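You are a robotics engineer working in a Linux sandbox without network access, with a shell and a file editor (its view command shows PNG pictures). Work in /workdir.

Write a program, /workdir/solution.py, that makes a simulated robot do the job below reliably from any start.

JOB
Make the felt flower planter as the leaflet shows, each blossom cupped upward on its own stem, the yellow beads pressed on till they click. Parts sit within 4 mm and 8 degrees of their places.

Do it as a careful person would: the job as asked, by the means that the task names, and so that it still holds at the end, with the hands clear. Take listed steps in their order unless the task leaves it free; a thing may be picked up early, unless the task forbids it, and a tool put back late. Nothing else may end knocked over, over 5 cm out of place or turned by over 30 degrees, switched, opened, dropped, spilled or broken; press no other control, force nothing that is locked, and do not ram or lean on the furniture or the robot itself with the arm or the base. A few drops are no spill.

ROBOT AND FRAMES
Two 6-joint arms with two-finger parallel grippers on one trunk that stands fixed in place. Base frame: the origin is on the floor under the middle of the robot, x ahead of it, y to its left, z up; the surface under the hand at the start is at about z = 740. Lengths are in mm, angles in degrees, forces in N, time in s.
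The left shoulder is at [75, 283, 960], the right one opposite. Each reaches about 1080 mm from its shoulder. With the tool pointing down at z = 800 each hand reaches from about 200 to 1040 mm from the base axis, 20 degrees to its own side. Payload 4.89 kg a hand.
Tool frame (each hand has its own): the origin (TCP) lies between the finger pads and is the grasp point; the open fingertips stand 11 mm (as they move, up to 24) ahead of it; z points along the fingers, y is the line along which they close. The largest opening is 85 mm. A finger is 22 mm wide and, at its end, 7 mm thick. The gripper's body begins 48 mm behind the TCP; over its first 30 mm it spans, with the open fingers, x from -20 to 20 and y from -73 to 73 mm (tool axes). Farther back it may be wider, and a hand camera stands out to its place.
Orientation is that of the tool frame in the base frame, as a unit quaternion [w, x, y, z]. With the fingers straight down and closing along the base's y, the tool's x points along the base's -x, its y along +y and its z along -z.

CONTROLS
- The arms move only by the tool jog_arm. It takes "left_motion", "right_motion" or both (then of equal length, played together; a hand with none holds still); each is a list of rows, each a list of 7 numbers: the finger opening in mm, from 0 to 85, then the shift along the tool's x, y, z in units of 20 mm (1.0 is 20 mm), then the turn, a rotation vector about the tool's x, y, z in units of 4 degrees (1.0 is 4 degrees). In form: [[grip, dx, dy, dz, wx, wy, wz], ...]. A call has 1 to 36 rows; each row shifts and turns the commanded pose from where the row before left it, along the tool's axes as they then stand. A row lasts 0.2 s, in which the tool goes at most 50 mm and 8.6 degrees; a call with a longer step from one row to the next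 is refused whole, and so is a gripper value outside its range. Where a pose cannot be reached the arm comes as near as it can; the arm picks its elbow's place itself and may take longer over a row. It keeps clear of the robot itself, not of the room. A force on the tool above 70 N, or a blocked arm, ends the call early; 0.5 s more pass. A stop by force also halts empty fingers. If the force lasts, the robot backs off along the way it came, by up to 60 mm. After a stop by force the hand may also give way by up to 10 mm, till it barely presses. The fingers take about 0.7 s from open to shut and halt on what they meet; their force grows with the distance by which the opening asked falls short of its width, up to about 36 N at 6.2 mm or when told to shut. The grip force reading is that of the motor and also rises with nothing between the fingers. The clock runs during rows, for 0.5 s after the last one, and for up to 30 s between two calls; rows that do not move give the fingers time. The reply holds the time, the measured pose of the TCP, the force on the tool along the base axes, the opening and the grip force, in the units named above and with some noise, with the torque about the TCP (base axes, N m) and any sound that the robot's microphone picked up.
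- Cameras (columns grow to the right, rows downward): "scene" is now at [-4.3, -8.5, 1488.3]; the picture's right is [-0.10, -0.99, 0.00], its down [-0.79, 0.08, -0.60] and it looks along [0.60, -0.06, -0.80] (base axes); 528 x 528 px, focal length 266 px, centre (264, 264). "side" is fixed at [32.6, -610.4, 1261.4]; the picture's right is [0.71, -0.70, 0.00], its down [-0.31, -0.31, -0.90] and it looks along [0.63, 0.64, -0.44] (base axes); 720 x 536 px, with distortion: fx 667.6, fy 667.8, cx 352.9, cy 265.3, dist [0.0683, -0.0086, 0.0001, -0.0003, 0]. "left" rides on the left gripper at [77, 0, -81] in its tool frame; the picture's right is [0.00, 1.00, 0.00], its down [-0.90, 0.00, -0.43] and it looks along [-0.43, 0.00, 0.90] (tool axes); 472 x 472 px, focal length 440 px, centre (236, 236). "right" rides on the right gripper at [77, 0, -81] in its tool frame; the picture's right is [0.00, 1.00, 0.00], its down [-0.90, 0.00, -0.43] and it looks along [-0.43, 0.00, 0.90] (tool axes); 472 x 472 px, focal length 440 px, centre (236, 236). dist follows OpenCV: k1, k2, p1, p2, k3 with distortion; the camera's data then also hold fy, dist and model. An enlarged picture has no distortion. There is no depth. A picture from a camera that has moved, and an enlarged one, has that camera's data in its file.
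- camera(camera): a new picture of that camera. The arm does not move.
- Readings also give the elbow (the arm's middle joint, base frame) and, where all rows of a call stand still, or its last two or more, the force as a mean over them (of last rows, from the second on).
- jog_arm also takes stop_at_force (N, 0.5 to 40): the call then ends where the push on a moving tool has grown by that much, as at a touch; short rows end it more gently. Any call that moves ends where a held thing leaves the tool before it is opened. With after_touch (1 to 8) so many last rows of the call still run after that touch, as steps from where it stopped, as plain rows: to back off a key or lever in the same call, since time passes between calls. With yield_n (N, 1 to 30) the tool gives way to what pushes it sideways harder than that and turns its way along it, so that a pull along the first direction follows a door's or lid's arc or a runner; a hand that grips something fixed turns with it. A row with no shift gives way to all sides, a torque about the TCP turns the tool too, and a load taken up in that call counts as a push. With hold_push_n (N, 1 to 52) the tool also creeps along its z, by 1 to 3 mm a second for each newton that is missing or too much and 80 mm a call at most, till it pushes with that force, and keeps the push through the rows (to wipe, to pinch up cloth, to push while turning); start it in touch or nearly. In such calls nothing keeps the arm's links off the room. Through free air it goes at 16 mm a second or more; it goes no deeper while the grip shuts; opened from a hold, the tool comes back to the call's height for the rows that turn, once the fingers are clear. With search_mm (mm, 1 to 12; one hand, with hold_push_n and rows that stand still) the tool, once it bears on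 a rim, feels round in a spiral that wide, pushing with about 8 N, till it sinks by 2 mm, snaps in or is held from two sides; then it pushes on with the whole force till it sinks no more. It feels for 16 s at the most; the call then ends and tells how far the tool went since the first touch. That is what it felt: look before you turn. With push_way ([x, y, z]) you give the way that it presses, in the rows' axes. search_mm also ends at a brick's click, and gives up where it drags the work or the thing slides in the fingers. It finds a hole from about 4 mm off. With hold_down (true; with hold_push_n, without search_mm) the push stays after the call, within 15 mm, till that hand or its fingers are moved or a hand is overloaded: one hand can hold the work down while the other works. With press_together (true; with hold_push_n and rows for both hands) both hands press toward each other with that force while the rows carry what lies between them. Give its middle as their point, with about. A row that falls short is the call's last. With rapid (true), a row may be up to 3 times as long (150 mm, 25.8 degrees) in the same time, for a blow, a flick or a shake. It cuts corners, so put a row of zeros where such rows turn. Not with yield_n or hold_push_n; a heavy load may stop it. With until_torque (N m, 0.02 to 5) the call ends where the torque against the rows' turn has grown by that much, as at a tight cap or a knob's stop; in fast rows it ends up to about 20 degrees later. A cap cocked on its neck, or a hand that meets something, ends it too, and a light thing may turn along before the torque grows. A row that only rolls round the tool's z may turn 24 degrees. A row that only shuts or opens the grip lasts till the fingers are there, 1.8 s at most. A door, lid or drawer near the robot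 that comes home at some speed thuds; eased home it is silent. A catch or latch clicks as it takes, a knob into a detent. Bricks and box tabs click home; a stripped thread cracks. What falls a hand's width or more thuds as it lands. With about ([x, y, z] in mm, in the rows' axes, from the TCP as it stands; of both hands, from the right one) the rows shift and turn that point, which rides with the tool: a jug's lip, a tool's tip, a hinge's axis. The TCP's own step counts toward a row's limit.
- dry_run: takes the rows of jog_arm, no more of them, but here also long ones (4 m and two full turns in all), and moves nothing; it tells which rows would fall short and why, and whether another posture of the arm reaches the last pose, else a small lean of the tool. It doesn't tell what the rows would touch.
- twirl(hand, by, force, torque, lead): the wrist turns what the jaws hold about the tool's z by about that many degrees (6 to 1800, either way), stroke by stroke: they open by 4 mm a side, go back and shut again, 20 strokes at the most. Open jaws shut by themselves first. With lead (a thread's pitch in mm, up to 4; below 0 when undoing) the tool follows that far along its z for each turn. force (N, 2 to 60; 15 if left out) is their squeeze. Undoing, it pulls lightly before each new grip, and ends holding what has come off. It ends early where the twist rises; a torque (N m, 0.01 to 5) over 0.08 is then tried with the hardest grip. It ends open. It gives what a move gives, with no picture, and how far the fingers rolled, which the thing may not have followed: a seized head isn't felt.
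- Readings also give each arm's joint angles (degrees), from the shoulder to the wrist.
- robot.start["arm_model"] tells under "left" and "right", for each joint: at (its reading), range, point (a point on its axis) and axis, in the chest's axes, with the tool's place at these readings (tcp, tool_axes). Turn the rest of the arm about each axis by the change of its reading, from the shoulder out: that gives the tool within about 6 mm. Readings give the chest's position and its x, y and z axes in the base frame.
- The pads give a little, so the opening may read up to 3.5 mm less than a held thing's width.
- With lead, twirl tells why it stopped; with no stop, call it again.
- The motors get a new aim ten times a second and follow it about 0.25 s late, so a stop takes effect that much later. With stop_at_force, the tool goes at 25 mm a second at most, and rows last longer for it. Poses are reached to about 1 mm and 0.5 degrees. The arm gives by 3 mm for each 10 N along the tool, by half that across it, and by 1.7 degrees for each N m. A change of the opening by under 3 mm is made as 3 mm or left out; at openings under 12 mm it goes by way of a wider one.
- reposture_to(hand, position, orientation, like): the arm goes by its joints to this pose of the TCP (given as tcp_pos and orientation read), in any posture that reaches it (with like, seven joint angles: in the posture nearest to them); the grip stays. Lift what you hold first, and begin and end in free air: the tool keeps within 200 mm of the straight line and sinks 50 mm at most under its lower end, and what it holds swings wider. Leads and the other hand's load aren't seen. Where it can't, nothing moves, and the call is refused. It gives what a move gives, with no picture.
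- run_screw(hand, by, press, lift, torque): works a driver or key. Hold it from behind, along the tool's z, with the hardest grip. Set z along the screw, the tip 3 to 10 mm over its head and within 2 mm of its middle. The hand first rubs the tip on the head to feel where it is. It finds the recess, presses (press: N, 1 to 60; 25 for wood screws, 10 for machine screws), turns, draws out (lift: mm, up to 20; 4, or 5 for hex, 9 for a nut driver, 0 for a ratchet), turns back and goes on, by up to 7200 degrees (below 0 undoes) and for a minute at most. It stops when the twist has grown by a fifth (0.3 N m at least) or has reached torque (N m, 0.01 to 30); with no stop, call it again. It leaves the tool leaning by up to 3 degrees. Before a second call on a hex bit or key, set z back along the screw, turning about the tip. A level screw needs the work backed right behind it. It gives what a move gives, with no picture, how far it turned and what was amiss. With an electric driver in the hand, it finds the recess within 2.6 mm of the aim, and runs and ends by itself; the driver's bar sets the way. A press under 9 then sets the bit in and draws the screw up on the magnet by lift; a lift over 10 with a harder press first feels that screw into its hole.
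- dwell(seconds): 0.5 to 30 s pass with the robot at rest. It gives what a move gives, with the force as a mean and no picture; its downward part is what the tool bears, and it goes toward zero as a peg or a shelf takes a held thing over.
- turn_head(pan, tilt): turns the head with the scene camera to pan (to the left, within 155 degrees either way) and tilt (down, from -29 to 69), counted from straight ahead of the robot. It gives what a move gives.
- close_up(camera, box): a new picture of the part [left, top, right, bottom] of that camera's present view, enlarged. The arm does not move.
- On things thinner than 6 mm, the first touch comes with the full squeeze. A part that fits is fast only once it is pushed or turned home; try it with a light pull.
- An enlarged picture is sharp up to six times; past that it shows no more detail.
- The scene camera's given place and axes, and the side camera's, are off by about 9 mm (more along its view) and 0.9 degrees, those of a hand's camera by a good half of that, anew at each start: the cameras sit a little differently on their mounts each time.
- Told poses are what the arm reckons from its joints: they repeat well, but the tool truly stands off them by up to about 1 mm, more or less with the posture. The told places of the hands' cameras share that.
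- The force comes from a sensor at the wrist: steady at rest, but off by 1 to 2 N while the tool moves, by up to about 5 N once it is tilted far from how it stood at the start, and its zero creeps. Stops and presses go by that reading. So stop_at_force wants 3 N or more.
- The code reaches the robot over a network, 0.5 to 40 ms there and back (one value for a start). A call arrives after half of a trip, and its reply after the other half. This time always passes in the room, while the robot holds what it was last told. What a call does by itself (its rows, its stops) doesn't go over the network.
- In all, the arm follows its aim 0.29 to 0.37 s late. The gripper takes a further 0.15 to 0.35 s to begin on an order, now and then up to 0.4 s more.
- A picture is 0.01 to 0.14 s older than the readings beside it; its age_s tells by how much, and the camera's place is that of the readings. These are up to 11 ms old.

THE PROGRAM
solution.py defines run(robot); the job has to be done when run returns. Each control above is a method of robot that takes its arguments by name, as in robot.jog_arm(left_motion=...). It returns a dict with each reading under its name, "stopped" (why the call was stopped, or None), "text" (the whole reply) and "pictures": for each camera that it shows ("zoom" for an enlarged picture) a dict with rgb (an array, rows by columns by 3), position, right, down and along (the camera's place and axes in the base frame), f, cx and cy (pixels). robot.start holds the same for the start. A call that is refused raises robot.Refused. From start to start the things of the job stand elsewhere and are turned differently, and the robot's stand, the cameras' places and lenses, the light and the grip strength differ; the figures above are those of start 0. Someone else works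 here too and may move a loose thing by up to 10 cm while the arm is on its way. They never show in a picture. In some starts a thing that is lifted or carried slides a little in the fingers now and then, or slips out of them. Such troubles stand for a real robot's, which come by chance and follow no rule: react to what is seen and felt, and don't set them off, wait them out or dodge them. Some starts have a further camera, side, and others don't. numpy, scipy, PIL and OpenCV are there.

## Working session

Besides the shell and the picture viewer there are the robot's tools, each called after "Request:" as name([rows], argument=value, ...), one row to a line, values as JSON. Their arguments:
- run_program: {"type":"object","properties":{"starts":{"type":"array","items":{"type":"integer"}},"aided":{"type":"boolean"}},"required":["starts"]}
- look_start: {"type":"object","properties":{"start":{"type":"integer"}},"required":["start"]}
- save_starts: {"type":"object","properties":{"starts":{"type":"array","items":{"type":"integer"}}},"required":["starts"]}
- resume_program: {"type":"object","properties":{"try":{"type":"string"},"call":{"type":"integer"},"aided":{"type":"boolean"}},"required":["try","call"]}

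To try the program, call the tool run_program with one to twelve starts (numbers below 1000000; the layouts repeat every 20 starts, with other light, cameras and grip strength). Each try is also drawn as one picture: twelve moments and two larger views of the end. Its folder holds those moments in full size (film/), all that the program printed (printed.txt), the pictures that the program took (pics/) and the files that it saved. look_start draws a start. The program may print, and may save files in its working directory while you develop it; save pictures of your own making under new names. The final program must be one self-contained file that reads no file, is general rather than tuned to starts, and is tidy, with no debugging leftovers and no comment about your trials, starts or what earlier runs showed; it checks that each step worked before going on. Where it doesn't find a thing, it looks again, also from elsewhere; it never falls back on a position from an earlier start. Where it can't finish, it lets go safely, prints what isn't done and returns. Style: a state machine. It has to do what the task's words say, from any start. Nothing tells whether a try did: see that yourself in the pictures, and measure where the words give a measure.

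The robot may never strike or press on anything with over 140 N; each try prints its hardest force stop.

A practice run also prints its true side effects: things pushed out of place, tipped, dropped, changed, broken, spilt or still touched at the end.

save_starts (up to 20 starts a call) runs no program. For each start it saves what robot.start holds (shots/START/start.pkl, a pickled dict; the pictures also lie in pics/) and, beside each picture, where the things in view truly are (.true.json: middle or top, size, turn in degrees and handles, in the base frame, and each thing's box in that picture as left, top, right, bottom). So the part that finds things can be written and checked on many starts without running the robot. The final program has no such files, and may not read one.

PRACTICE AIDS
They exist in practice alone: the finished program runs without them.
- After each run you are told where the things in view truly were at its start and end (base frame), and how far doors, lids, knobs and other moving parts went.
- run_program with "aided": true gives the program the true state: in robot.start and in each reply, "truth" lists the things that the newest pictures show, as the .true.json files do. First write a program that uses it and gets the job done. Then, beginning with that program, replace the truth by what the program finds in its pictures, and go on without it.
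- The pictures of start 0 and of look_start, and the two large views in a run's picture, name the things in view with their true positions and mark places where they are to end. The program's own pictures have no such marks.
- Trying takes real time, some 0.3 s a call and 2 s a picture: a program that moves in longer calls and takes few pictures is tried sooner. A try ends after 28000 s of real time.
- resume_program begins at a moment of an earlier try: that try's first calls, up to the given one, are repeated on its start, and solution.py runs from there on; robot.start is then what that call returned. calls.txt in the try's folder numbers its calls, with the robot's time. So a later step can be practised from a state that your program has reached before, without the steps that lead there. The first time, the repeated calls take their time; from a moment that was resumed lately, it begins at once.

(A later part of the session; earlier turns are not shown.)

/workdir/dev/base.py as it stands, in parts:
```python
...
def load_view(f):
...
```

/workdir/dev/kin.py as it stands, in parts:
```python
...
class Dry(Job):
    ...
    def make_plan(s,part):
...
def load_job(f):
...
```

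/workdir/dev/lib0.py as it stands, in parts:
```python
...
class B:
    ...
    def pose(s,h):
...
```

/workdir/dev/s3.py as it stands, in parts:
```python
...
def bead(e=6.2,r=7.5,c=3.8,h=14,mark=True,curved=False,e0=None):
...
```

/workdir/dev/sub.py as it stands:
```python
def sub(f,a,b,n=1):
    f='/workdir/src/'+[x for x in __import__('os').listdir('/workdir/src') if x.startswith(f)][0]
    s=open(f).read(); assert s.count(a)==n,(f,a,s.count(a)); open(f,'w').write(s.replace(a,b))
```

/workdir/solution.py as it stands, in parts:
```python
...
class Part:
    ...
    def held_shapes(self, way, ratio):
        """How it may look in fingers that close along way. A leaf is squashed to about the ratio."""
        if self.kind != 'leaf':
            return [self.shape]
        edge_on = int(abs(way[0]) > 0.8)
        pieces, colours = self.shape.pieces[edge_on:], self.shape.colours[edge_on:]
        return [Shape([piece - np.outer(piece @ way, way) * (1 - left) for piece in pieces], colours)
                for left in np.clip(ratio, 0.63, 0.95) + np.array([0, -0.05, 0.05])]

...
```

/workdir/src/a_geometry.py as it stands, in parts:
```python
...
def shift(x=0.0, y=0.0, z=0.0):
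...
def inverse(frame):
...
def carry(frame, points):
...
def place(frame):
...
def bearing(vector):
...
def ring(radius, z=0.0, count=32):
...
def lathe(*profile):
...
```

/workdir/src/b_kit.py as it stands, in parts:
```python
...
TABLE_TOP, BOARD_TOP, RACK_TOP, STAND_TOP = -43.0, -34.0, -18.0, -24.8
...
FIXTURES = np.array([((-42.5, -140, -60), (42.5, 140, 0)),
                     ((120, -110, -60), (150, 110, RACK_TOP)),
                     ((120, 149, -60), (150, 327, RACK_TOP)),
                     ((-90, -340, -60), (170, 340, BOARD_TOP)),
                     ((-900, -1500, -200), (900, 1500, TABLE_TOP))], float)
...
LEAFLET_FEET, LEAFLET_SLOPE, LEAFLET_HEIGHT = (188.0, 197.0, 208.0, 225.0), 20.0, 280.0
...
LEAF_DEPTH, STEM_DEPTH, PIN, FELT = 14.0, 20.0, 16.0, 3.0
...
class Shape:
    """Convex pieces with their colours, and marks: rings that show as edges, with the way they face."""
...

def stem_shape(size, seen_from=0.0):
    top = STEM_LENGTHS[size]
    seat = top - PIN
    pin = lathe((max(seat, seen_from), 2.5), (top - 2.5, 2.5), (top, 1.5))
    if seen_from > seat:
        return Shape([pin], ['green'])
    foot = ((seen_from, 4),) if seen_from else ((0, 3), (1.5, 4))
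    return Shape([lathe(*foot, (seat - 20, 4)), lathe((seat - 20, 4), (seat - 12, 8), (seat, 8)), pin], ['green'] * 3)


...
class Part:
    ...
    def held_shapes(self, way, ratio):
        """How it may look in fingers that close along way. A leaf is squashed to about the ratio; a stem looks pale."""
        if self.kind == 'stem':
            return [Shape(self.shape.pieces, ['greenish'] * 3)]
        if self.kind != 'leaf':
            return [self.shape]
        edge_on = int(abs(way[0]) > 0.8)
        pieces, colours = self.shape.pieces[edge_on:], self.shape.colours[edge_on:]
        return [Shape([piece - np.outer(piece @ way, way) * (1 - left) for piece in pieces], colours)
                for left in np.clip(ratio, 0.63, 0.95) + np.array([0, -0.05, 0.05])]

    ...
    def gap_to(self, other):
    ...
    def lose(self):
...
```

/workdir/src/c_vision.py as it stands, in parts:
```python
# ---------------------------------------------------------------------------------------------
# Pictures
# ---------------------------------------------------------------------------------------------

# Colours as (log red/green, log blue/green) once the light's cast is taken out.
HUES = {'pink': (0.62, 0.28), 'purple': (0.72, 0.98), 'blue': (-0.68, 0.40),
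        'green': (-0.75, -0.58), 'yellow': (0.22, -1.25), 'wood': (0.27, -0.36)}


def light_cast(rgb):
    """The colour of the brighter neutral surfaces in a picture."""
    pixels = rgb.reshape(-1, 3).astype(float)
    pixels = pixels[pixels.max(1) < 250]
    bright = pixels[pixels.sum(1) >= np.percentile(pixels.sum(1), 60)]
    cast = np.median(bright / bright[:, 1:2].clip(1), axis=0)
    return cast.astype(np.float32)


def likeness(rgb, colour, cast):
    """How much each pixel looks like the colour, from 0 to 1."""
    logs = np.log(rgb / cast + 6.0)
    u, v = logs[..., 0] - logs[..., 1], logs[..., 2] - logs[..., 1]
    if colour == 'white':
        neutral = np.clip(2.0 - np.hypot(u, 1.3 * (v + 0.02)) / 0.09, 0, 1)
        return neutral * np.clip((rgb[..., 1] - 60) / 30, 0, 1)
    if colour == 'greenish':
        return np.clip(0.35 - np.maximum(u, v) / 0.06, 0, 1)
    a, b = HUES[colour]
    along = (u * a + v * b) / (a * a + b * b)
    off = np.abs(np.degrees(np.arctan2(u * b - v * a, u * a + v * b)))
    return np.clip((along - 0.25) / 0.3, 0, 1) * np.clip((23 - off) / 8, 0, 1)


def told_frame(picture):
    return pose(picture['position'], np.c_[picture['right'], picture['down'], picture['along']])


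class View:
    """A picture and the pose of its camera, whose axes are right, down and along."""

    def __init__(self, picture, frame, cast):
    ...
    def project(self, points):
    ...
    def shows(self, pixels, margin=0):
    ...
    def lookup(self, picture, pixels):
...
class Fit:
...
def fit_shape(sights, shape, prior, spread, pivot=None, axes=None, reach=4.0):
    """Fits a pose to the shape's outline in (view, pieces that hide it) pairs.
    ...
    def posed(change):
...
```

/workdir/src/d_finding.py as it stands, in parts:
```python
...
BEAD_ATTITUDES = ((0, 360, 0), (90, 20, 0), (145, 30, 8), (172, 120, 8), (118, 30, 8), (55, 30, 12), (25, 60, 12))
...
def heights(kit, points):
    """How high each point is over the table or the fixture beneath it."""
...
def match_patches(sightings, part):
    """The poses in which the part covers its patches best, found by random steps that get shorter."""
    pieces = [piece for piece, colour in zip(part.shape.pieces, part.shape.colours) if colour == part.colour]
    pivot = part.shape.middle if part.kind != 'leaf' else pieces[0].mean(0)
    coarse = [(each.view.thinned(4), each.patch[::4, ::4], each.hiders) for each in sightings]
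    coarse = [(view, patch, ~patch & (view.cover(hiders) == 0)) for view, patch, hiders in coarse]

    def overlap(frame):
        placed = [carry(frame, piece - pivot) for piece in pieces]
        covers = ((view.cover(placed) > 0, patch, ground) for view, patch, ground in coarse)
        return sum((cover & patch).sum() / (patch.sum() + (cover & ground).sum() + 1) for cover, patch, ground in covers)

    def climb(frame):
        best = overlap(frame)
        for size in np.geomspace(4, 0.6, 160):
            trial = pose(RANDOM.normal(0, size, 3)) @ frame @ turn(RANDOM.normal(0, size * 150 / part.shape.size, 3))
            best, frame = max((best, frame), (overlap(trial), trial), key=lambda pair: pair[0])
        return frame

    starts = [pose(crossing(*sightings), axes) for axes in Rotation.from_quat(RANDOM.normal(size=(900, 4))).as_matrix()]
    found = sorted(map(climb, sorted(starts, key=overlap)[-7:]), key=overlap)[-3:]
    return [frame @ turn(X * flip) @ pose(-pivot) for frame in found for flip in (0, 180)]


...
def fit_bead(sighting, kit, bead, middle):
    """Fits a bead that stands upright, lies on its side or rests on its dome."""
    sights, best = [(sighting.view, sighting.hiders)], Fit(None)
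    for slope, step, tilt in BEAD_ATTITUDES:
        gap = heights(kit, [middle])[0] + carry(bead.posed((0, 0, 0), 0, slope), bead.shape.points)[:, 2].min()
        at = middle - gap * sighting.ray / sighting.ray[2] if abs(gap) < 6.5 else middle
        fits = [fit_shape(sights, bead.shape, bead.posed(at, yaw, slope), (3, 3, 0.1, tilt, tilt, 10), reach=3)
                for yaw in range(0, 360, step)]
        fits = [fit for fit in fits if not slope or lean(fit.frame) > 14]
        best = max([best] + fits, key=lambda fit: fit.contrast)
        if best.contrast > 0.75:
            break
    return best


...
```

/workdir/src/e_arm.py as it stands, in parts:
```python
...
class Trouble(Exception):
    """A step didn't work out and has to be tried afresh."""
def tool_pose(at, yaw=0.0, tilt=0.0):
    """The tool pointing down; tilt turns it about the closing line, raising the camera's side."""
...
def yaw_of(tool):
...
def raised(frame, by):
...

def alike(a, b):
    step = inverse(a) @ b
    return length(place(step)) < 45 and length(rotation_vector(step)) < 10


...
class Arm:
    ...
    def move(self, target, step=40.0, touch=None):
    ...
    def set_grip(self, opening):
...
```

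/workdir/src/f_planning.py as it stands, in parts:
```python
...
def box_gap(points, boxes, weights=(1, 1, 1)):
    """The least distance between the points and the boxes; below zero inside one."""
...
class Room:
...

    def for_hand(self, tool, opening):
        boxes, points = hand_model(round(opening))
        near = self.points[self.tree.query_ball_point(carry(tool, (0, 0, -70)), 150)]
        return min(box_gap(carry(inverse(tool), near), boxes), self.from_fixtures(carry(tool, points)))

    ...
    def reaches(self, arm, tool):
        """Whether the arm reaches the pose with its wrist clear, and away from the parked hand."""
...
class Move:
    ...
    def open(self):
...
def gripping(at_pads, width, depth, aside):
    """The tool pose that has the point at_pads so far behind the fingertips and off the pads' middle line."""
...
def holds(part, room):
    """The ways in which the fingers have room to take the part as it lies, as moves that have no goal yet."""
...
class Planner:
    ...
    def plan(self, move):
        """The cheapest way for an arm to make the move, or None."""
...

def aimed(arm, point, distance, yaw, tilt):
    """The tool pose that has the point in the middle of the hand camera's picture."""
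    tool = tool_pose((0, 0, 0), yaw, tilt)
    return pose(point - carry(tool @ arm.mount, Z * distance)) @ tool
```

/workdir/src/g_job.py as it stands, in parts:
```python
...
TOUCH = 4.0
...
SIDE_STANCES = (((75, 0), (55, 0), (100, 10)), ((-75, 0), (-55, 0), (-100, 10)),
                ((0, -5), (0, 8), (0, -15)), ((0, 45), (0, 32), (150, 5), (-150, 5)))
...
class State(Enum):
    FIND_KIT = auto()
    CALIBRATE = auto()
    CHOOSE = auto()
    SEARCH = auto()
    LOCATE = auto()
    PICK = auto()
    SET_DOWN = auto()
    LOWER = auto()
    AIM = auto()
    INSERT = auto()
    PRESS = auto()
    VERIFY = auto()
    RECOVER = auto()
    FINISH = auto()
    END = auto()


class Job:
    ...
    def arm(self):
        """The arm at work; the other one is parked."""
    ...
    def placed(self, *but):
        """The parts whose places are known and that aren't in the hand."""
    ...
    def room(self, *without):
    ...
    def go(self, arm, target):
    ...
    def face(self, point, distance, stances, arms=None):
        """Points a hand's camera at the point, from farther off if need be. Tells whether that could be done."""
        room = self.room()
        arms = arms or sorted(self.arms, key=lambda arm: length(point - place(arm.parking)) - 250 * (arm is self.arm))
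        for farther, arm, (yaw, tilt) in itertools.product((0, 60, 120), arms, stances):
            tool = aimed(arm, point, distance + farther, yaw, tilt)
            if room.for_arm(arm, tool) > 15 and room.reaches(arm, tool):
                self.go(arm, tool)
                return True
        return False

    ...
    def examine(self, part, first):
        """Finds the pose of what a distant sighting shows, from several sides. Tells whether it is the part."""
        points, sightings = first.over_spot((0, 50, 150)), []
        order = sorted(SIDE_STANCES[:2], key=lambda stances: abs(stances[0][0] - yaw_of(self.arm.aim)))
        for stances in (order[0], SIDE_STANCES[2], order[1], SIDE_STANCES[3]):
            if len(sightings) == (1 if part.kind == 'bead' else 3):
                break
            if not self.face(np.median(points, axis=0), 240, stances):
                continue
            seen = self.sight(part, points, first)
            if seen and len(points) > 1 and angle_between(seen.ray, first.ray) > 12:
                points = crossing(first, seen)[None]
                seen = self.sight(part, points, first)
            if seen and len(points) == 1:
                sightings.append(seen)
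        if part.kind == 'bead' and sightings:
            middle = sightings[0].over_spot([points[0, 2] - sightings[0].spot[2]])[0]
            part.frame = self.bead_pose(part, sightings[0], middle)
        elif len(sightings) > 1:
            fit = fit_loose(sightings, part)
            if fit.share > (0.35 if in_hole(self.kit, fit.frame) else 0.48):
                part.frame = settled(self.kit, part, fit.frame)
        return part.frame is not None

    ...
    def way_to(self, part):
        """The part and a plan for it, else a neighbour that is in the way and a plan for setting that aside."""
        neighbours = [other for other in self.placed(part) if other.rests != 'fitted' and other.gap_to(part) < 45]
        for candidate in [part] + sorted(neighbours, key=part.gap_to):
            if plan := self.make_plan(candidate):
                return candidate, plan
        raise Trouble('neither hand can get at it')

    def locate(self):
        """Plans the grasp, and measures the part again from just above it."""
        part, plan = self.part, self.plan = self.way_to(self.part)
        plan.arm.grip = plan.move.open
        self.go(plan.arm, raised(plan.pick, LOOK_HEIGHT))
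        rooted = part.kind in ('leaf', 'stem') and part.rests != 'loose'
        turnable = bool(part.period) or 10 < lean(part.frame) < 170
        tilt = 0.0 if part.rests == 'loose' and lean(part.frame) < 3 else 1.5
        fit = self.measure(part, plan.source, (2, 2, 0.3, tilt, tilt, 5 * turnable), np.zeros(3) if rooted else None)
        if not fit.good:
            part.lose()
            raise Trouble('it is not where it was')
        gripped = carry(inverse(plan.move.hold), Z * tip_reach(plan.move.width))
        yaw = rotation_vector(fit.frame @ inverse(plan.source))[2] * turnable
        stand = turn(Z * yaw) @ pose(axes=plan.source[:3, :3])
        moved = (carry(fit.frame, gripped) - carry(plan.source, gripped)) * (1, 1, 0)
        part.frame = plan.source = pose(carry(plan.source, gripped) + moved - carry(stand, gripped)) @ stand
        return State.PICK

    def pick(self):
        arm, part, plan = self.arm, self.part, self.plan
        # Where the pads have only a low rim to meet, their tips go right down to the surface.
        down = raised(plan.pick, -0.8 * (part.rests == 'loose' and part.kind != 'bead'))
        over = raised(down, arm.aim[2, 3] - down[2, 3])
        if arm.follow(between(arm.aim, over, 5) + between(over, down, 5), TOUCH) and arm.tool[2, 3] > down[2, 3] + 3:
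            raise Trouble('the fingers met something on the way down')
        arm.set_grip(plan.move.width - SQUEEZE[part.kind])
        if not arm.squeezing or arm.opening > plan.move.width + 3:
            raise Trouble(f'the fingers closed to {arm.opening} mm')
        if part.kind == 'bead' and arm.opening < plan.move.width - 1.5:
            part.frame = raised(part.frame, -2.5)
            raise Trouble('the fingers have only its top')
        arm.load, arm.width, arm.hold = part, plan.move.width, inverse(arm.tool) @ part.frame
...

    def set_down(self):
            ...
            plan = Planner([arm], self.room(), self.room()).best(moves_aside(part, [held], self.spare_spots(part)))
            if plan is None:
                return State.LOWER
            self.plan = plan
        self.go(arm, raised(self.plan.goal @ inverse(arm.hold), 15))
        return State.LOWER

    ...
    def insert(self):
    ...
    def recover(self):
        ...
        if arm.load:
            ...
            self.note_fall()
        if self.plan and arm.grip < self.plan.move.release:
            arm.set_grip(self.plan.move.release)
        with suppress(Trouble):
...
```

```bash
cd /workdir; cat > dev/s36.py <<'E'
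exec(open('/workdir/dev/base.py').read())
for d in sorted(glob.glob('/workdir/runs/019_start*')+glob.glob('/workdir/runs/021_start1*')):
    out=[]
    for f in sorted(glob.glob(d+'/*search_view.png'))[:4]:
        v=load_view(f); pts=carry(v.kit,[(x,y,TABLE_TOP) for x in range(-250,170,20) for y in range(-600,600,20) if x<-110 or abs(y)>360])
        px=v.project(pts); px=px[v.shows(px,5)&(px[:,1]<330)]
        if len(px)<10: continue
        rgb=v.lookup(v.rgb,px); lg=np.log(rgb/v.cast+6); g=lg[:,1]-lg[:,[0,2]].max(1)
        out.append(f'{np.median(g):.3f} {np.median(rgb,0).round()}')
    print(d[-11:],*out)
E
python3 dev/s36.py; ls runs/021_start24/*.job | head -8;  grep -n -B14 -A4 -m1 '!!!' runs/021_start24/log.txt | cut -c1-220
```

```text
019_start21 -0.011 [184. 178. 160.]
019_start24 -0.007 [234. 232. 214.]
019_start25 -0.018 [250. 252. 239.]
019_start29 -0.004 [231. 226. 209.]
019_start31 -0.015 [222. 231. 221.]
019_start32 0.000 [182. 176. 162.]
019_start33 -0.014 [227. 228. 224.]
019_start34 0.004 [198. 202. 199.]
019_start35 -0.005 [230. 240. 237.]
019_start36 -0.010 [208. 216. 216.]
019_start37 -0.009 [210. 214. 208.]
019_start38 -0.004 [193. 199. 197.]
021_start14 -0.003 [221. 227. 221.]
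021_start16 -0.007 [215. 219. 203.]
021_start17 -0.010 [198. 207. 205.]
runs/021_start24/011_locate.job
runs/021_start24/016_locate.job
runs/021_start24/021_locate.job
runs/021_start24/026_locate.job
runs/021_start24/031_search.job
runs/021_start24/042_locate.job
runs/021_start24/044_set_down.job
runs/021_start24/045_search.job
135-  181.9       r 1  [ 430.1 -253.6  764.9] yaw -29.4 tilt 0.1 open 45.1 gf 0.0 F [0.2, -0.2, -0.2] 
136-  183.3       r 4  [ 429.9 -253.7  814.5] yaw -29.4 tilt 0.0 open 45.1 gf 0.1 F [0.3, 0.1, -0.2] 
137-  183.3 CHOOSE small purple blossom of flower 2 cpu 38
138-  183.3 SEARCH small purple blossom of flower 2 cpu 38
139-  185.3       r 7  [ 391.  -255.9 1021.3] yaw -0.1 tilt 10.3 open 85.3 gf 0.1 F [0.6, -0.4, 0.1] 
140-  185.3    examine small purple blossom of flower 2 [ 428.43 -252.09  741.03] area 891
141-  188.4       r 12  [ 405.6 -230.6  924.7] yaw -75.0 tilt 0.2 open 85.3 gf 0.0 F [-0.4, -0.3, -0.2] 
142-  191.6       r 12  [ 393.1 -256.   877.2] yaw 0.0 tilt 4.8 open 85.3 gf 0.2 F [0.1, -0.5, 0.1] 
143-  194.5       r 11  [ 425.5 -275.5  879.4] yaw 74.8 tilt 0.2 open 85.3 gf 0.0 F [0.3, -0.2, -0.2] 
144-  194.5    loose 051 share 0.75 n 922
145-  194.5    -> True [ 427.25 -251.82  747.05] axis [-0.01 -0.    1.  ]
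146-  194.5 CHOOSE small purple blossom of flower 2 cpu 44
147-  194.5 LOCATE bead of flower 2 cpu 44
148-  194.5    no plan for bead of flower 2
149:  194.5    !!! Trouble('neither hand can get at it')
150-  194.5 RECOVER bead of flower 2 cpu 48
151-  205.1       r 4  [ 425.3 -275.6  929.6] yaw 74.8 tilt 0.2 open 85.3 gf 0.1 F [-0.5, -0.8, -1.0] 
152-  205.1 CHOOSE bead of flower 2 cpu 48
153-  205.1 LOCATE bead of flower 2 cpu 48
```

```bash
cd /workdir; python3 - <<'E'
exec(open('/workdir/dev/sub.py').read())
sub('b','''        """How it may look in fingers that close along way. A leaf is squashed to about the ratio; a stem looks pale."""
        if self.kind == 'stem':
            return [Shape(self.shape.pieces, ['greenish'] * 3)]
''','''        """How it may look in fingers that close along way. A leaf is squashed to about the ratio."""
''')
sub('b','''        return Shape([pin], ['green'])
''','''        return Shape([pin], ['greenish'])
''')
sub('b','''    return Shape([lathe(*foot, (seat - 20, 4)), lathe((seat - 20, 4), (seat - 12, 8), (seat, 8)), pin], ['green'] * 3)
''','''    shaft, head = lathe(*foot, (seat - 20, 4)), lathe((seat - 20, 4), (seat - 12, 8), (seat, 8))
    return Shape([shaft, head, pin], ['greenish'] * 3)
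''')
sub('b','''def stem_shape(size, seen_from=0.0):
''','''def stem_shape(size, seen_from=0.0):
    """Seen at a slant, a stem has a sheen that leaves it only greenish."""
''')
sub('d',"if colour == part.colour]\n    pivot","if colour != 'wood']\n    pivot")
E
cat dev/mc2.py | head -70; sed -n 105,135p runs/021_start24/log.txt | cut -c1-200; grep -n "SEARCH bead" -A40 runs/019_start24/log.txt | grep -E "plan|->|LOCATE" | head
```

```text
# parts on the planter's top: what has to be cleared
from kin import *
import base
rng=np.random.default_rng(int(sys.argv[1])); kinds=sys.argv[3:]
for n in range(int(sys.argv[2])):
    i=int(rng.integers(20)); j=Dry(i); j.verbose=None
    k=int(rng.choice([k for k,p in enumerate(j.parts) if p.kind in kinds])); p=j.parts[k]
    for q in j.parts[16:]: q.frame=j.true[q]
    for q in j.parts[:k]: q.frame=j.home(q); q.rests='fitted'; q.done=True
    room=j.room(p)
    while True:
        xy=carry(j.kit,(rng.uniform(-35,35),rng.uniform(-130,130),0))
        slope={'bead':rng.choice([0,90])}.get(p.kind,rng.choice([0,0,180]))
        fr=p.posed(xy,rng.uniform(0,360),slope)@turn(Z*rng.uniform(0,72)*p.blossom)
        l=carry(inverse(j.kit)@fr,p.shape.points)
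        fr=raised(fr,-l[:,2].min())
        pts=carry(fr,p.shape.points); mid=carry(fr,p.shape.middle)
        if room.tree.query(pts)[0].min()>2 and min(length((carry(j.kit,h)-mid)[:2]) for h in HOLES)>p.shape.size*.4+4: break
    p.frame=fr; p.rests='loose'; j.part=p; t=time.process_time()
    leaves=sorted(j.parts[:4],key=p.gap_to); cols=sorted(range(4),key=lambda c:abs(COLUMNS[c]-(mid-place(j.kit))[1]))
    flower=lambda c:[q for q in j.parts[4:k] if q.column==c]
    res=[]
    for name,gone in (('-',[]),('1 leaf',leaves[:1]),('2 leaves',leaves[:2]),('1 flower',flower(cols[0])),('2 leaves+flower',leaves[:2]+flower(cols[0])),('2 flowers',flower(cols[0])+flower(cols[1]))):
        r=j.room(p,*gone); j.leaflet_foot=197
        H=holds(p,r)
        ok=[m for m in H if any(r.reaches_down(a,p.frame@inverse(m.hold)) for a in j.arms)]
        if ok:
            m=min(ok,key=lambda m:m.cost); tl=p.frame@inverse(m.hold); res.append(f'{name}: {len(ok)} (yaw {yaw_of(tl):.0f} tilt {180-lean(tl):.0f})')
            if len(res)>1 or not gone: break
    print(i,k,p.kind,slope,(p.middle()-place(j.kit)).round(0),res,flush=True)
  128.3 CHOOSE leaf of flower 4 cpu 12
  128.3 SEARCH bead of flower 1 cpu 12
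  132.0       r 14  [ 631.1 -273.2 1020.3] yaw -0.1 tilt 10.0 open 85.3 gf 0.0 F [0.3, -0.4, 0.7] 
  132.0    examine bead of flower 1 [ 707.97 -224.16  750.03] area 140
  135.1       r 12  [ 678.8 -208.5  933. ] yaw -75.0 tilt 0.2 open 85.3 gf 0.0 F [0.3, -0.3, 0.2] 
  135.1    -> True [ 705.51 -224.97  757.29] axis [0. 0. 1.]
  135.1    examine bead of flower 3 [ 756.79 -221.79  750.03] area 153
  136.6       r 3  [ 720.6 -207.3  933.3] yaw -75.0 tilt 0.1 open 85.3 gf 0.1 F [0.3, -0.6, -0.1] 
  136.6    -> True [ 753.48 -222.83  757.29] axis [0. 0. 1.]
  136.6    examine bead of flower 2 [ 514.49 -279.18  741.03] area 151
  138.9       r 7  [ 510.9 -256.6  924.5] yaw -75.0 tilt 0.0 open 85.3 gf 0.0 F [0.6, -0.2, 0.1] 
  138.9    -> True [ 516.57 -279.75  749.78] axis [0.   0.86 0.51]
  138.9    examine bead of flower 4 [498.46 -99.25 741.03] area 226
  147.6       r 5  [ 497.4 -100.8  923.7] yaw -75.0 tilt 0.2 open 85.3 gf 0.0 F [0.2, -0.3, 0.2] 
  152.7       r 12  [ 481.2 -106.7  833.3] yaw 0.9 tilt 12.2 open 85.3 gf 0.0 F [-0.4, -0.3, -1.0] 
  152.7    -> True [ 501.28 -101.16  748.56] axis [-1.   -0.01  0.  ]
  152.7 CHOOSE bead of flower 1 cpu 22
  152.7 LOCATE bead of flower 2 cpu 22
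  152.7    no plan for bead of flower 2
  152.7    plan small purple blossom of flower 2: right home False width 37.7 cost 5.6 pick yaw -18 tilt 0 put yaw -30 tilt 0 lean 0->0 foot 188.0
  170.2       r 6  [ 570.8 -251.9  837.5] yaw -17.4 tilt 0.3 open 50.5 gf 0.1 F [0.2, -0.3, -0.1] 
  170.2    fit 043_locate share 0.94 n 316 d [-1.83  0.56 -0.18] rot [-0.06  0.    0.08] at [ 564.66 -250.08  765.06]
  170.2 PICK small purple blossom of flower 2 cpu 38
  173.5       r 12 {'stop_at_force': 4.0} [ 568.  -251.1  782.6] yaw -17.4 tilt 0.3 open 50.5 gf 0.1 F [0.2, -0.1, -0.2] 
  174.7       r 1  [ 568.3 -251.   782.8] yaw -17.4 tilt 0.3 open 37.3 gf 16.4 F [0.2, -0.4, -0.1] 
  175.9       r 3  [ 568.1 -250.9  806.1] yaw -17.4 tilt 0.3 open 37.3 gf 16.3 F [0.4, -0.4, -0.5] 
  175.9 SET_DOWN small purple blossom of flower 2 cpu 38
  178.6       r 10  [ 429.5 -253.7  778.9] yaw -29.4 tilt 0.1 open 37.3 gf 16.3 F [0.0, -0.4, 0.4] 
  178.6 LOWER small purple blossom of flower 2 cpu 38
  180.3       r 6 {'stop_at_force': 4.0} [ 430.1 -253.6  764.8] yaw -29.4 tilt 0.1 open 37.3 gf 16.9 F [0.0, -0.3, 0.1] 
  181.9       r 1  [ 430.1 -253.6  764.9] yaw -29.4 tilt 0.1 open 45.1 gf 0.0 F [0.2, -0.2, -0.2] 
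109-  132.5    -> True [ 705.7  -225.09  757.08] axis [0. 0. 1.]
112-  133.9    -> True [ 754.07 -223.03  757.08] axis [0. 0. 1.]
115-  136.2    -> True [ 516.66 -277.1   757.08] axis [0. 0. 1.]
119-  142.9    -> True [ 501.1  -100.75  748.35] axis [-1.   -0.01  0.  ]
121-  142.9 LOCATE bead of flower 4 cpu 14
122-  142.9    plan bead of flower 4: right home False width 15.0 cost 14.4 pick yaw 0 tilt 0 put yaw 60 tilt 68 lean 90->22 foot 188.0
139-  167.7    -> True [428.31 -46.11 748.08] axis [0. 0. 1.]
141-  167.7 LOCATE short stem of flower 1 cpu 16
142-  167.7    plan short stem of flower 1: left home True width 16.0 cost 4.1 pick yaw -45 tilt 0 put yaw -45 tilt 0 lean 0->0 foot 188.0
```

```bash
cd /workdir; ls runs/021_start24/ | sed -n 38,75p | tr '\n' ' '; python3 dev/mont.py 3 472 runs/021_start24/032_search_view.png runs/021_start24/037_search_view.png runs/021_start24/038_search_view.png
```

```text
028_aim.jpg 029_aim.jpg 030_verify.jpg 031_search.job 032_search_view.pkl 032_search_view.png 033_search_view.pkl 033_search_view.png 034_search_view.pkl 034_search_view.png 035_search_view.pkl 035_search_view.png 036_search_view.pkl 036_search_view.png 037_search_view.pkl 037_search_view.png 038_search_view.pkl 038_search_view.png 039_search_view.pkl 039_search_view.png 040_search_view.pkl 040_search_view.png 041_search_view.pkl 041_search_view.png 042_locate.job 043_locate.jpg 044_set_down.job 045_search.job 046_search_view.pkl 046_search_view.png 047_search_view.pkl 047_search_view.png 048_search_view.pkl 048_search_view.png 049_search_view.pkl 049_search_view.png 050_search_view.pkl 050_search_view.png 
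```

View /workdir/dev/m.png

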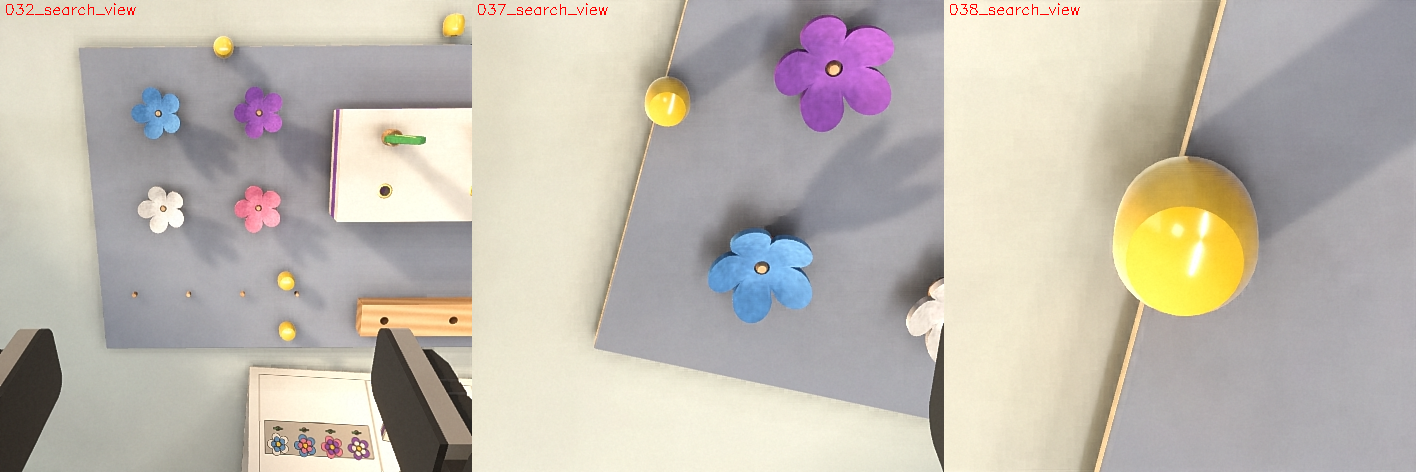

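```bash
cd /workdir; python3 - <<'E'
exec(open('/workdir/dev/sub.py').read())
sub('d','''    for slope, step, tilt in BEAD_ATTITUDES:
        gap = heights(kit, [middle])[0] + carry(bead.posed((0, 0, 0), 0, slope), bead.shape.points)[:, 2].min()
        at = middle - gap * sighting.ray / sighting.ray[2] if abs(gap) < 6.5 else middle
        fits = [fit_shape(sights, bead.shape, bead.posed(at, yaw, slope), (3, 3, 0.1, tilt, tilt, 10), reach=3)
                for yaw in range(0, 360, step)]
''','''    over_supports = np.unique(heights(kit, middle + ring(6)).round(1))
    for slope, step, tilt in BEAD_ATTITUDES:
        gaps = over_supports + carry(bead.posed((0, 0, 0), 0, slope), bead.shape.points)[:, 2].min()
        spots = [middle - gap * sighting.ray / sighting.ray[2] for gap in gaps if abs(gap) < 6.5] or [middle]
        fits = [fit_shape(sights, bead.shape, bead.posed(at, yaw, slope), (3, 3, 0.1, tilt, tilt, 10), reach=3)
                for at in spots for yaw in range(0, 360, step)]
''')
sub('g','''        if self.plan and arm.grip < self.plan.move.release:
''','''        elif self.part.rests == 'loose' and self.tries[self.part] % 2 == 0:
            self.part.lose()
        if self.plan and arm.grip < self.plan.move.release:
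''')
sub('g','''        order = sorted(SIDE_STANCES[:2], key=lambda stances: abs(stances[0][0] - yaw_of(self.arm.aim)))
        for stances in (order[0], SIDE_STANCES[2], order[1], SIDE_STANCES[3]):
''','''        near, far = sorted(SIDE_STANCES[:2], key=lambda stances: abs(stances[0][0] - yaw_of(self.arm.aim)))
        if self.tries[part] % 4 > 1:
            near, far = far, near
        for stances in (near, SIDE_STANCES[2], far, SIDE_STANCES[3]):
''')
E
grep -n -A28 -m1 '!!!' runs/021_start38/log.txt | cut -c1-220; ls runs/021_start38/*loose*; cat dev/kin.py | head -60
```

```text
205:  264.3    !!! Trouble('neither hand can get at it')
206-  264.3 RECOVER short stem of flower 3 cpu 33
207-  269.1       r 4  [ 563.1 -184.9  961.1] yaw 0.2 tilt 5.2 open 85.1 gf 0.1 F [0.6, -0.1, -0.9] 
208-  269.1 CHOOSE short stem of flower 3 cpu 33
209-  269.1 LOCATE short stem of flower 3 cpu 33
210-  269.1    no plan for short stem of flower 3
211-  269.1    !!! Trouble('neither hand can get at it')
212-  269.1 RECOVER short stem of flower 3 cpu 37
213-  273.9       r 4  [ 562.7 -184.8 1011.2] yaw 0.2 tilt 5.2 open 85.1 gf 0.0 F [0.4, -0.1, -0.7] 
214-  273.9 CHOOSE short stem of flower 3 cpu 37
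215-  273.9 LOCATE short stem of flower 3 cpu 37
216-  273.9    no plan for short stem of flower 3
217-  273.9    !!! Trouble('neither hand can get at it')
218-  273.9 RECOVER short stem of flower 3 cpu 40
219-  278.7       r 4  [ 563.1 -184.9 1061.2] yaw 0.2 tilt 5.2 open 85.1 gf 0.2 F [0.7, -0.3, -0.8] 
220-  278.7 CHOOSE short stem of flower 3 cpu 40
221-  278.7 LOCATE short stem of flower 3 cpu 40
222-  278.7    no plan for short stem of flower 3
223-  278.7    !!! Trouble('neither hand can get at it')
224-  278.7 RECOVER short stem of flower 3 cpu 43
225-  283.6       r 4  [ 563.2 -184.8 1111.6] yaw 0.2 tilt 5.2 open 85.1 gf 0.0 F [-0.2, 0.0, -1.3] 
226-  283.6 CHOOSE short stem of flower 3 cpu 43
227-  283.6 LOCATE short stem of flower 3 cpu 43
228-  283.6    no plan for short stem of flower 3
229-  283.6    !!! Trouble('neither hand can get at it')
230-  283.6 RECOVER short stem of flower 3 cpu 46
231-  288.3       r 4  [ 563.2 -184.9 1161.1] yaw 0.2 tilt 5.2 open 85.1 gf 0.0 F [0.3, -0.2, -1.0] 
232-  288.3 CHOOSE short stem of flower 3 cpu 46
233-  288.3 LOCATE short stem of flower 3 cpu 47
runs/021_start38/063_loose.jpg
# kinematic dry run of the job with perfect vision
from base import *
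class Fake:
    class Refused(Exception): pass
    def __init__(s,i):
        s.start=pickle.load(open(f'/workdir/shots/{i%20}/start.pkl','rb')); s.r={k:v for k,v in s.start.items() if k not in('pictures',)}
        s.t=0; s.job=None; s.r['text']=''; s.r['stopped']=None
        s.T={n:pose(s.r[n+'_tcp_pos'],Rotation.from_quat(np.roll(s.r[n+'_orientation'],-1)).as_matrix()) for n in('left','right')}
    def jog_arm(s,**k):
        n='left' if 'left_motion' in k else 'right'; rows=k[n+'_motion']; assert len(rows)<=36
        for r in rows:
            assert length(r[1:4])*20<=50 and length(r[4:7])*4<=8.6,r
            s.T[n]=s.T[n]@pose(np.array(r[1:4])*20)@turn(np.array(r[4:7])*4)
        s.t+=.2*len(rows)+.5
        r=dict(s.r); r[n+'_tcp_pos']=place(s.T[n]); r[n+'_orientation']=np.roll(Rotation.from_matrix(s.T[n][:3,:3]).as_quat(),1)
        g=rows[-1][0]; j=s.job
        if j.plan and j.plan.arm.name==n and abs(g-max(j.plan.move.width-SQUEEZE[j.part.kind],0))<1e-6: g=j.plan.move.width-0.3
        r[n+'_opening']=g; r['text']='heard: snap' if 'hold_push_n' in k else ''; s.r=r
        return r
class Dry(Job):
    def __init__(s,i,true=None):
        super().__init__(Fake(i)); s.robot.job=s; s.kit=pose(truth(i%20)); s.true={}
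        for a in s.arms: a.move(a.parking); a.calibrated=True; a.look=lambda *a,**k:None
        H={'leaf':[0,1,2,3],'stem':[0,3,1,2],'large':[2,3,0,1],'small':[1,0,2,3]}
        for kind,spots in HOLDERS.items():
            for p,k in zip([p for p in s.parts if p.kind==kind],H[kind]): p.frame=s.kit@pose(spots[k]); p.rests='holder'
        t=json.load(open(f'/workdir/shots/{i%20}/pics/000_scene.true.json')); t=[x for x in t.values() if isinstance(x,list)][0]
        for kind in('stem','large','small'):
            for p in sorted((p for p in s.parts if p.kind==kind),key=lambda p:p.column):
                nm=f'{p.sort} stem' if kind=='stem' else f'{kind} {p.sort} blossom'
                c=sorted((e for e in t if e['name']==nm),key=lambda e:-e['centre'][1])
                if not c: print('no truth',nm); continue
                t.remove(c[0]); l=carry(inverse(s.kit),c[0]['centre'])
                p.frame=s.kit@pose(min(HOLDERS[kind],key=lambda h:length((l-h)[:2])))
        for p,sp in zip(s.parts[16:],BEAD_PEGS): s.true[p]=s.kit@pose(sp)
        s.true.update(true(s) if true else {})
        s.verbose=False
    def find_kit(s): return State.CHOOSE
    def measure(s,part,prior,*a,**k): return Fit(prior,1,1,100)
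    def measure_hold(s,*a): pass
    def measure_mouth(s,view,entry): return place(entry)
    def let_go(s):
        p=s.arm.load; super().let_go(); s.true[p]=p.frame
    def search(s):
        for p in s.parts:
            if p.frame is None and (p is s.part or p.kind=='bead'==s.part.kind): p.frame=s.true[p]; s.found(p)
        return State.CHOOSE
    def make_plan(s,part):
        t=time.process_time(); p=super().make_plan(part); dt=time.process_time()-t
        if p is None: return p
        if s.verbose is None: return p
        if s.verbose or dt>8 or lean(p.pick)<178 or not p.move.home or s.leaflet_foot!=LEAFLET_FEET[0]: print(f'   {part}: {p.arm.name} cpu {dt:.1f} tilt {180-lean(p.pick):.0f} yaw {yaw_of(p.pick):.0f} put {yaw_of(p.goal@inverse(p.move.hold)):.0f} home {p.move.home} foot {s.leaflet_foot}')
        return p
def load_job(f):
    import re
    d=pickle.load(open(f,'rb')); j=Dry(int(re.search(r'start(\d+)',f).group(1))); j.kit=d['kit']; P=j.parts
    for p,(fr,rests,ls,done,cl) in zip(P,d['parts']):
        p.frame,p.rests,p.last_seen,p.done,p.clicked=fr,rests,ls,done,cl
        if fr is not None: j.true[p]=fr
    j.part=None if d['part'] is None else P[d['part']]
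```

```bash
cd /workdir; sed -n 180,204p runs/021_start38/log.txt | cut -c1-220; sed -n 60,80p dev/kin.py; ls runs/021_start38/06*
```

```text
  235.7 RECOVER short stem of flower 3 cpu 26
  236.8       l 2  [ 655.37 -133.37  929.08] yaw 22.7 tilt 0.3 open 10.4 gf 0.1 F [0.2, 0.0, -0.5] 
  238.1       l 1  [ 655.37 -133.37  929.08] yaw 22.7 tilt 0.3 open 23.2 gf 0.0 F [0.1, 0.0, -0.5] 
  239.6       l 4  [ 655.17 -132.87  978.88] yaw 22.7 tilt 0.3 open 23.2 gf 0.0 F [0.5, -0.5, -0.1] 
  239.6 CHOOSE short stem of flower 3 cpu 26
  239.6 SEARCH short stem of flower 3 cpu 26
  241.6       l 6  [ 614.75 -123.43 1023.28] yaw -0.1 tilt 10.0 open 85.1 gf 0.1 F [0.4, 0.0, 0.2] 
  241.6    examine short stem of flower 3 [ 716.5  -152.89  749.39] area 915
  246.2       l 19  [419.89 540.66 999.58] yaw -0.0 tilt 0.2 open 85.1 gf 0.0 F [0.5, -0.6, -0.8] 
  249.8       r 14  [ 686.7 -123.9  943.1] yaw -74.9 tilt 0.3 open 85.1 gf 0.2 F [0.2, 0.0, -0.3] 
  253.1       r 12  [ 675.7 -151.9  891. ] yaw -0.1 tilt 5.2 open 85.1 gf 0.0 F [0.6, 0.0, -1.3] 
  256.3       r 12  [ 707.6 -177.9  894.6] yaw 75.1 tilt 0.2 open 85.1 gf 0.0 F [0.7, 0.1, -0.6] 
  256.3    loose 063 share 0.83 n 916
  256.3    -> True [ 712.52 -150.41  756.17] axis [ 0.07 -1.    0.05]
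  256.3 CHOOSE short stem of flower 3 cpu 30
  262.8       r 12  [ 563.7 -114.6  911.3] yaw 0.1 tilt 5.2 open 85.1 gf 0.0 F [0.9, 0.0, -0.7] 
  262.8 VERIFY leaf of flower 2 cpu 30
  262.8    fit 064_verify share 0.96 n 161 d [ 1.33 -0.01 -1.81] rot [-0.02 -0.18  0.52] at [ 583.01 -115.5   816.08]
  262.8 CHOOSE leaf of flower 2 cpu 30
  264.3       r 3  [ 563.  -184.7  910.6] yaw 0.2 tilt 5.2 open 85.1 gf 0.0 F [0.3, 0.5, -0.8] 
  264.3 VERIFY leaf of flower 3 cpu 30
  264.3    fit 065_verify share 0.96 n 161 d [ 1.06  0.08 -1.87] rot [-0.12 -0.21  0.24] at [ 582.96 -185.32  816.03]
  264.3 CHOOSE leaf of flower 3 cpu 30
  264.3 LOCATE short stem of flower 3 cpu 30
  264.3    no plan for short stem of flower 3
    j.part=None if d['part'] is None else P[d['part']]
    j.tries=Counter({(None if k is None else P[k]):v for k,v in d['tries'].items()})
    j.arms.sort(key=lambda a:[x['name'] for x in d['arms']].index(a.name))
    for a,x in zip(j.arms,d['arms']):
        a.mount,a.grip,a.cast,a.hold,a.width=x['mount'],x['grip'],x['cast'],x['hold'],x['width']; a.load=None if x['load'] is None else P[x['load']]
        a.move(x['aim'])
    j.verbose=True
    return j
if __name__=='__main__':
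    TRIES=2
    import base; base.TRIES=2
    for i in map(int,sys.argv[1:]):
        t=time.process_time(); j=Dry(i); print('start',i,place(j.kit)); j.run(); print('   time',round(j.robot.t),'cpu',round(time.process_time()-t),flush=True)
runs/021_start38/060_search_view.pkl
runs/021_start38/060_search_view.png
runs/021_start38/061_search_view.pkl
runs/021_start38/061_search_view.png
runs/021_start38/062_search_view.pkl
runs/021_start38/062_search_view.png
runs/021_start38/063_loose.jpg
runs/021_start38/064_verify.jpg
runs/021_start38/065_verify.jpg
runs/021_start38/066_locate.job
runs/021_start38/067_recover.job
runs/021_start38/068_locate.job
runs/021_start38/069_recover.job
```

View /workdir/runs/021_start38/063_loose.jpg

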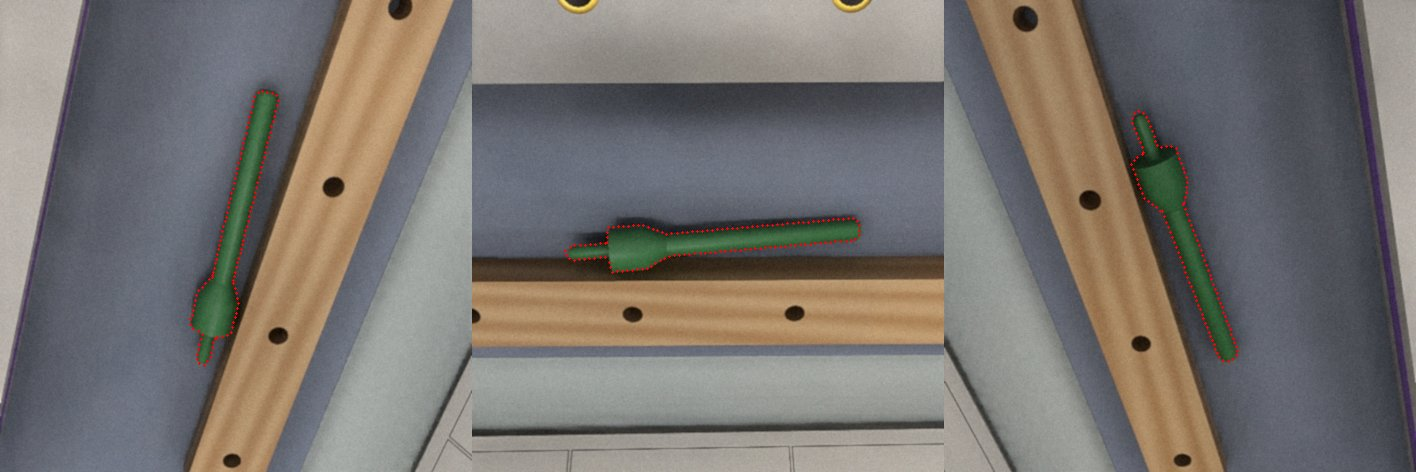

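```bash
cd /workdir; cat dev/drops.py; cat dev/mc.py; grep -l DROP runs/*/log.txt; python3 dev/drops.py 2>&1 | tail -60
```

```text
from base import *
import ast
def cases(s, run='013'):
    d=f'/workdir/runs/{run}_start{s}'
    for n in range(12):
        fs=sorted(glob.glob(f'{d}/d{n:02d}_?.png'))
        if not fs: continue
        views=[load_view(f) for f in fs]
        for v,f in zip(views,fs): v.x=pickle.load(open(f[:-4]+'.x','rb'))
        t=views[0].x['truth']; w=t['name'].split()
        kind,sort=('leaf','') if w[1]=='leaf' else ('stem',w[0]) if w[1]=='stem' else (w[0],w[1])
        P=parts_in_order()
        for i,fr in views[0].x['known']: P[i].frame=fr; P[i].rests='holder'
        yield n,Part(kind,sort,0),t,views,[p for p in P if p.frame is not None]
# which landing spots have a plan
from kin import *
import base
rng=np.random.default_rng(int(sys.argv[1])); kinds=sys.argv[3:]
for n in range(int(sys.argv[2])):
    i=int(rng.integers(20)); j=Dry(i); j.verbose=None
    k=int(rng.choice([k for k,p in enumerate(j.parts) if p.kind in kinds])); p=j.parts[k]
    for q in j.parts[16:]: q.frame=j.true[q]
    for q in j.parts[:k]: q.frame=j.home(q); q.rests='fitted'; q.done=True
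    a,b=p.middle(),place(j.home(p)); room=j.room(p)
    while True:
        xy=a+(b-a)*rng.uniform()+rng.normal(0,22,3)
        slope={'leaf':95,'stem':rng.choice([88]),'bead':rng.choice([0,90])}.get(p.kind,rng.choice([0,0,180]))
        fr=p.posed(xy,rng.uniform(0,360),slope)@turn(Z*rng.uniform(0,72)*p.blossom)
        l=carry(inverse(j.kit)@fr,p.shape.points)
        over=np.all((l[:,None,:2]>FIXTURES[:,0,:2])&(l[:,None,:2]<FIXTURES[:,1,:2]),axis=2).argmax(1)
        if len(set(over))>1: continue
        fr=raised(fr,FIXTURES[over[0],1,2]-l[:,2].min())
        if room.tree.query(carry(fr,p.shape.points))[0].min()>3: break
    p.frame=fr; p.rests='loose'; j.part=p; t=time.process_time()
    try:
        q,pl=j.way_to(p); res=('home' if pl.move.home else 'aside')+('' if q is p else f' NEIGHBOUR {q}')+f' tilt {180-lean(pl.pick):.0f} cost {pl.cost:.0f}'
    except Trouble: res='NONE'
    print(i,k,p.kind,slope,(p.middle()-place(j.kit)).round(0),res,f'cpu {time.process_time()-t:.0f}',flush=True)
runs/015_start0/log.txt
runs/015_start4/log.txt
```

```bash
cd /workdir; python3 - <<'E'
exec(open('/workdir/dev/sub.py').read())
sub('f','''    def for_hand(self, tool, opening):
''','''    def beside(self, points):
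        """How far the points of a lying part are from what rises beside it."""
        local = carry(self.to_kit, points)
        walls = FIXTURES[FIXTURES[:, 1, 2] > local[:, 2].min() + 4]
        return min(self.tree.query(points)[0].min(), box_gap(local, walls))

    def for_hand(self, tool, opening):
''')
sub('f','''def aimed(arm, point, distance, yaw, tilt):
    """The tool pose that has the point in the middle of the hand camera's picture."""
    tool = tool_pose((0, 0, 0), yaw, tilt)
    return pose(point - carry(tool @ arm.mount, Z * distance)) @ tool
''','''# ---------------------------------------------------------------------------------------------
# Dragging a part out of a tight spot
# ---------------------------------------------------------------------------------------------

ROLLING = ('stem', 'bead')
DRAG_TILTS = (0, 20, -20, 35, -35, 48, -48, 60)
DRAG_APPROACH = 70.0


def clearing_strokes(part, room):
    """The shifts that take a lying part farther into the open, the best first."""
    points = part.points()
    now, gains = room.beside(points), []
    for way, size in itertools.product(ring(1, count=16), (16,) if part.kind in ROLLING else (25, 45, 65)):
        gaps = [room.beside(points + way * gone) for gone in np.linspace(0, size, 12)]
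        if min(gaps) > min(now, 2) - 1 and gaps[-1] > now + 3:
            gains.append((min(gaps[-1], 30) - 0.1 * size, way * size))
    return [stroke for _, stroke in sorted(gains, key=lambda pair: -pair[0])]


def bearing_down(part, stroke):
    """Tool poses whose shut fingertips rest on the part, the best first."""
    if part.kind in ROLLING:
        # It rolls back under the fingertips, so it starts as near to their leading edge as can be.
        spots = [part.shape.middle if part.kind == 'bead' else Z * (part.shape.top - PIN - 38)]
        stances = [(bearing(side * stroke), 0, -side * ahead) for ahead in (6, 2, -2, -5, -7) for side in (1, -1)]
    else:
        spots = [piece.mean(0) for piece in part.shape.pieces]
        stances = [(yaw, tilt, -11 * np.sign(tilt)) for tilt in DRAG_TILTS for yaw in range(-150, 151, 30)]
    return [gripping(tool_pose(spot + Z * 4, yaw, tilt), 0, 0, aside)
            for yaw, tilt, aside in stances for spot in carry(part.frame, spots) if abs(yaw) < 166]


def plan_drag(arms, part, room):
    """An arm, the tool pose at which it bears on the part and a stroke, or None."""
    for stroke in clearing_strokes(part, room)[:12]:
        for tool in bearing_down(part, stroke):
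            path = [pose(stroke * share) @ tool for share in np.linspace(0, 1, 6)]
            backs = [raised(end, 8) @ shift(z=-DRAG_APPROACH * share)
                     for share in np.linspace(0, 1, 6) for end in (tool, path[-1])]
            above = [raised(back, by) for by in (15, 35, 60, 100) for back in backs[-2:]]
            if all(room.for_hand(each, 0) > 1.5 for each in path + backs + above):
                for arm in arms:
                    if all(room.reaches(arm, each) for each in (tool, path[-1], above[-1])):
                        return arm, tool, stroke
    return None
''')
sub('e','''def alike(a, b):''','''def aimed(mount, point, distance, yaw, tilt):
    """The tool pose that has the point in the middle of the hand camera's picture."""
    tool = tool_pose((0, 0, 0), yaw, tilt)
    return pose(point - carry(tool @ mount, Z * distance)) @ tool


def alike(a, b):''')
sub('g','aimed(arm, point,','aimed(arm.mount, point,')
sub('g','''    PICK = auto()
''','''    DRAG = auto()
    PICK = auto()
''')
sub('g','''        """The part and a plan for it, else a neighbour that is in the way and a plan for setting that aside."""
        neighbours = [other for other in self.placed(part) if other.rests != 'fitted' and other.gap_to(part) < 45]
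        for candidate in [part] + sorted(neighbours, key=part.gap_to):
            if plan := self.make_plan(candidate):
                return candidate, plan
        raise Trouble('neither hand can get at it')
''','''        """The part and a plan for it, else a neighbour that is in the way and a plan for setting that aside."""
        if plan := self.make_plan(part):
            return part, plan
        neighbours = [other for other in self.placed(part) if other.rests != 'fitted' and other.gap_to(part) < 45]
        if neighbours and holds(part, self.room(part, *neighbours)):
            for neighbour in sorted(neighbours, key=part.gap_to):
                if plan := self.make_plan(neighbour):
                    return neighbour, plan
        return part, None
''')
sub('g','''        plan.arm.grip = plan.move.open
''','''        if plan is None:
            return State.DRAG
        plan.arm.grip = plan.move.open
''')
sub('g','''    def pick(self):
''','''    def drag(self):
        """Draws a part that no hand can take into the open, under the shut fingertips."""
        part, self.leaflet_foot = self.part, LEAFLET_FEET[1]
        way = plan_drag(self.arms, part, self.room(part)) if part.rests == 'loose' else None
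        if way is None:
            raise Trouble('neither hand can get at it')
        arm, tool, stroke = way
        self.tries[part] += 1
        arm.set_grip(0)
        self.go(arm, raised(tool, 8) @ shift(z=-DRAG_APPROACH))
        if not arm.move(raised(tool, 8), 5, TOUCH) and arm.move(raised(tool, -5), 1.5, TOUCH):
            arm.move(raised(arm.aim, -1.5))
            arm.move(pose(stroke) @ arm.aim, 3, 3 * TOUCH)
            arm.move(raised(arm.aim, 8), 2)
        arm.move(arm.aim @ shift(z=-DRAG_APPROACH), 15)
        part.lose()
        return State.CHOOSE

    def pick(self):
''')
E
cat > dev/s37.py <<'E'
import sys; sys.path.insert(0,'/workdir/dev')
from kin import *
j=load_job('/workdir/runs/021_start38/066_locate.job'); p=j.part
t=time.process_time(); j.leaflet_foot=197
r=j.room(p); print(r.beside(p.points()), clearing_strokes(p,r))
w=plan_drag(j.arms,p,r); print(w[0].name, place(inverse(j.kit)@w[1]), yaw_of(w[1]), w[2], time.process_time()-t)
for k in (1,2,3):
    p.frame=pose(w[2]*0.62)@p.frame; print(k, j.make_plan(p) is not None)
E
python3 dev/s37.py
```

```text
1.21884928838017 [array([-16.,   0.,   0.]), array([-14.78,  -6.12,   0.  ]), array([-14.78,   6.12,   0.  ]), array([-11.31, -11.31,   0.  ]), array([-11.31,  11.31,   0.  ]), array([ -6.12, -14.78,   0.  ]), array([-6.12, 14.78,  0.  ])]
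right [106.47   1.16   0.55] -3.437196233199282e-30 [-16.   0.   0.] 0.26624382999999996
1 False
   short stem of flower 3: right cpu 1.6 tilt 52 yaw -86 put -111 home True foot 188.0
2 True
   short stem of flower 3: right cpu 1.6 tilt 0 yaw -86 put -90 home False foot 188.0
3 True
```

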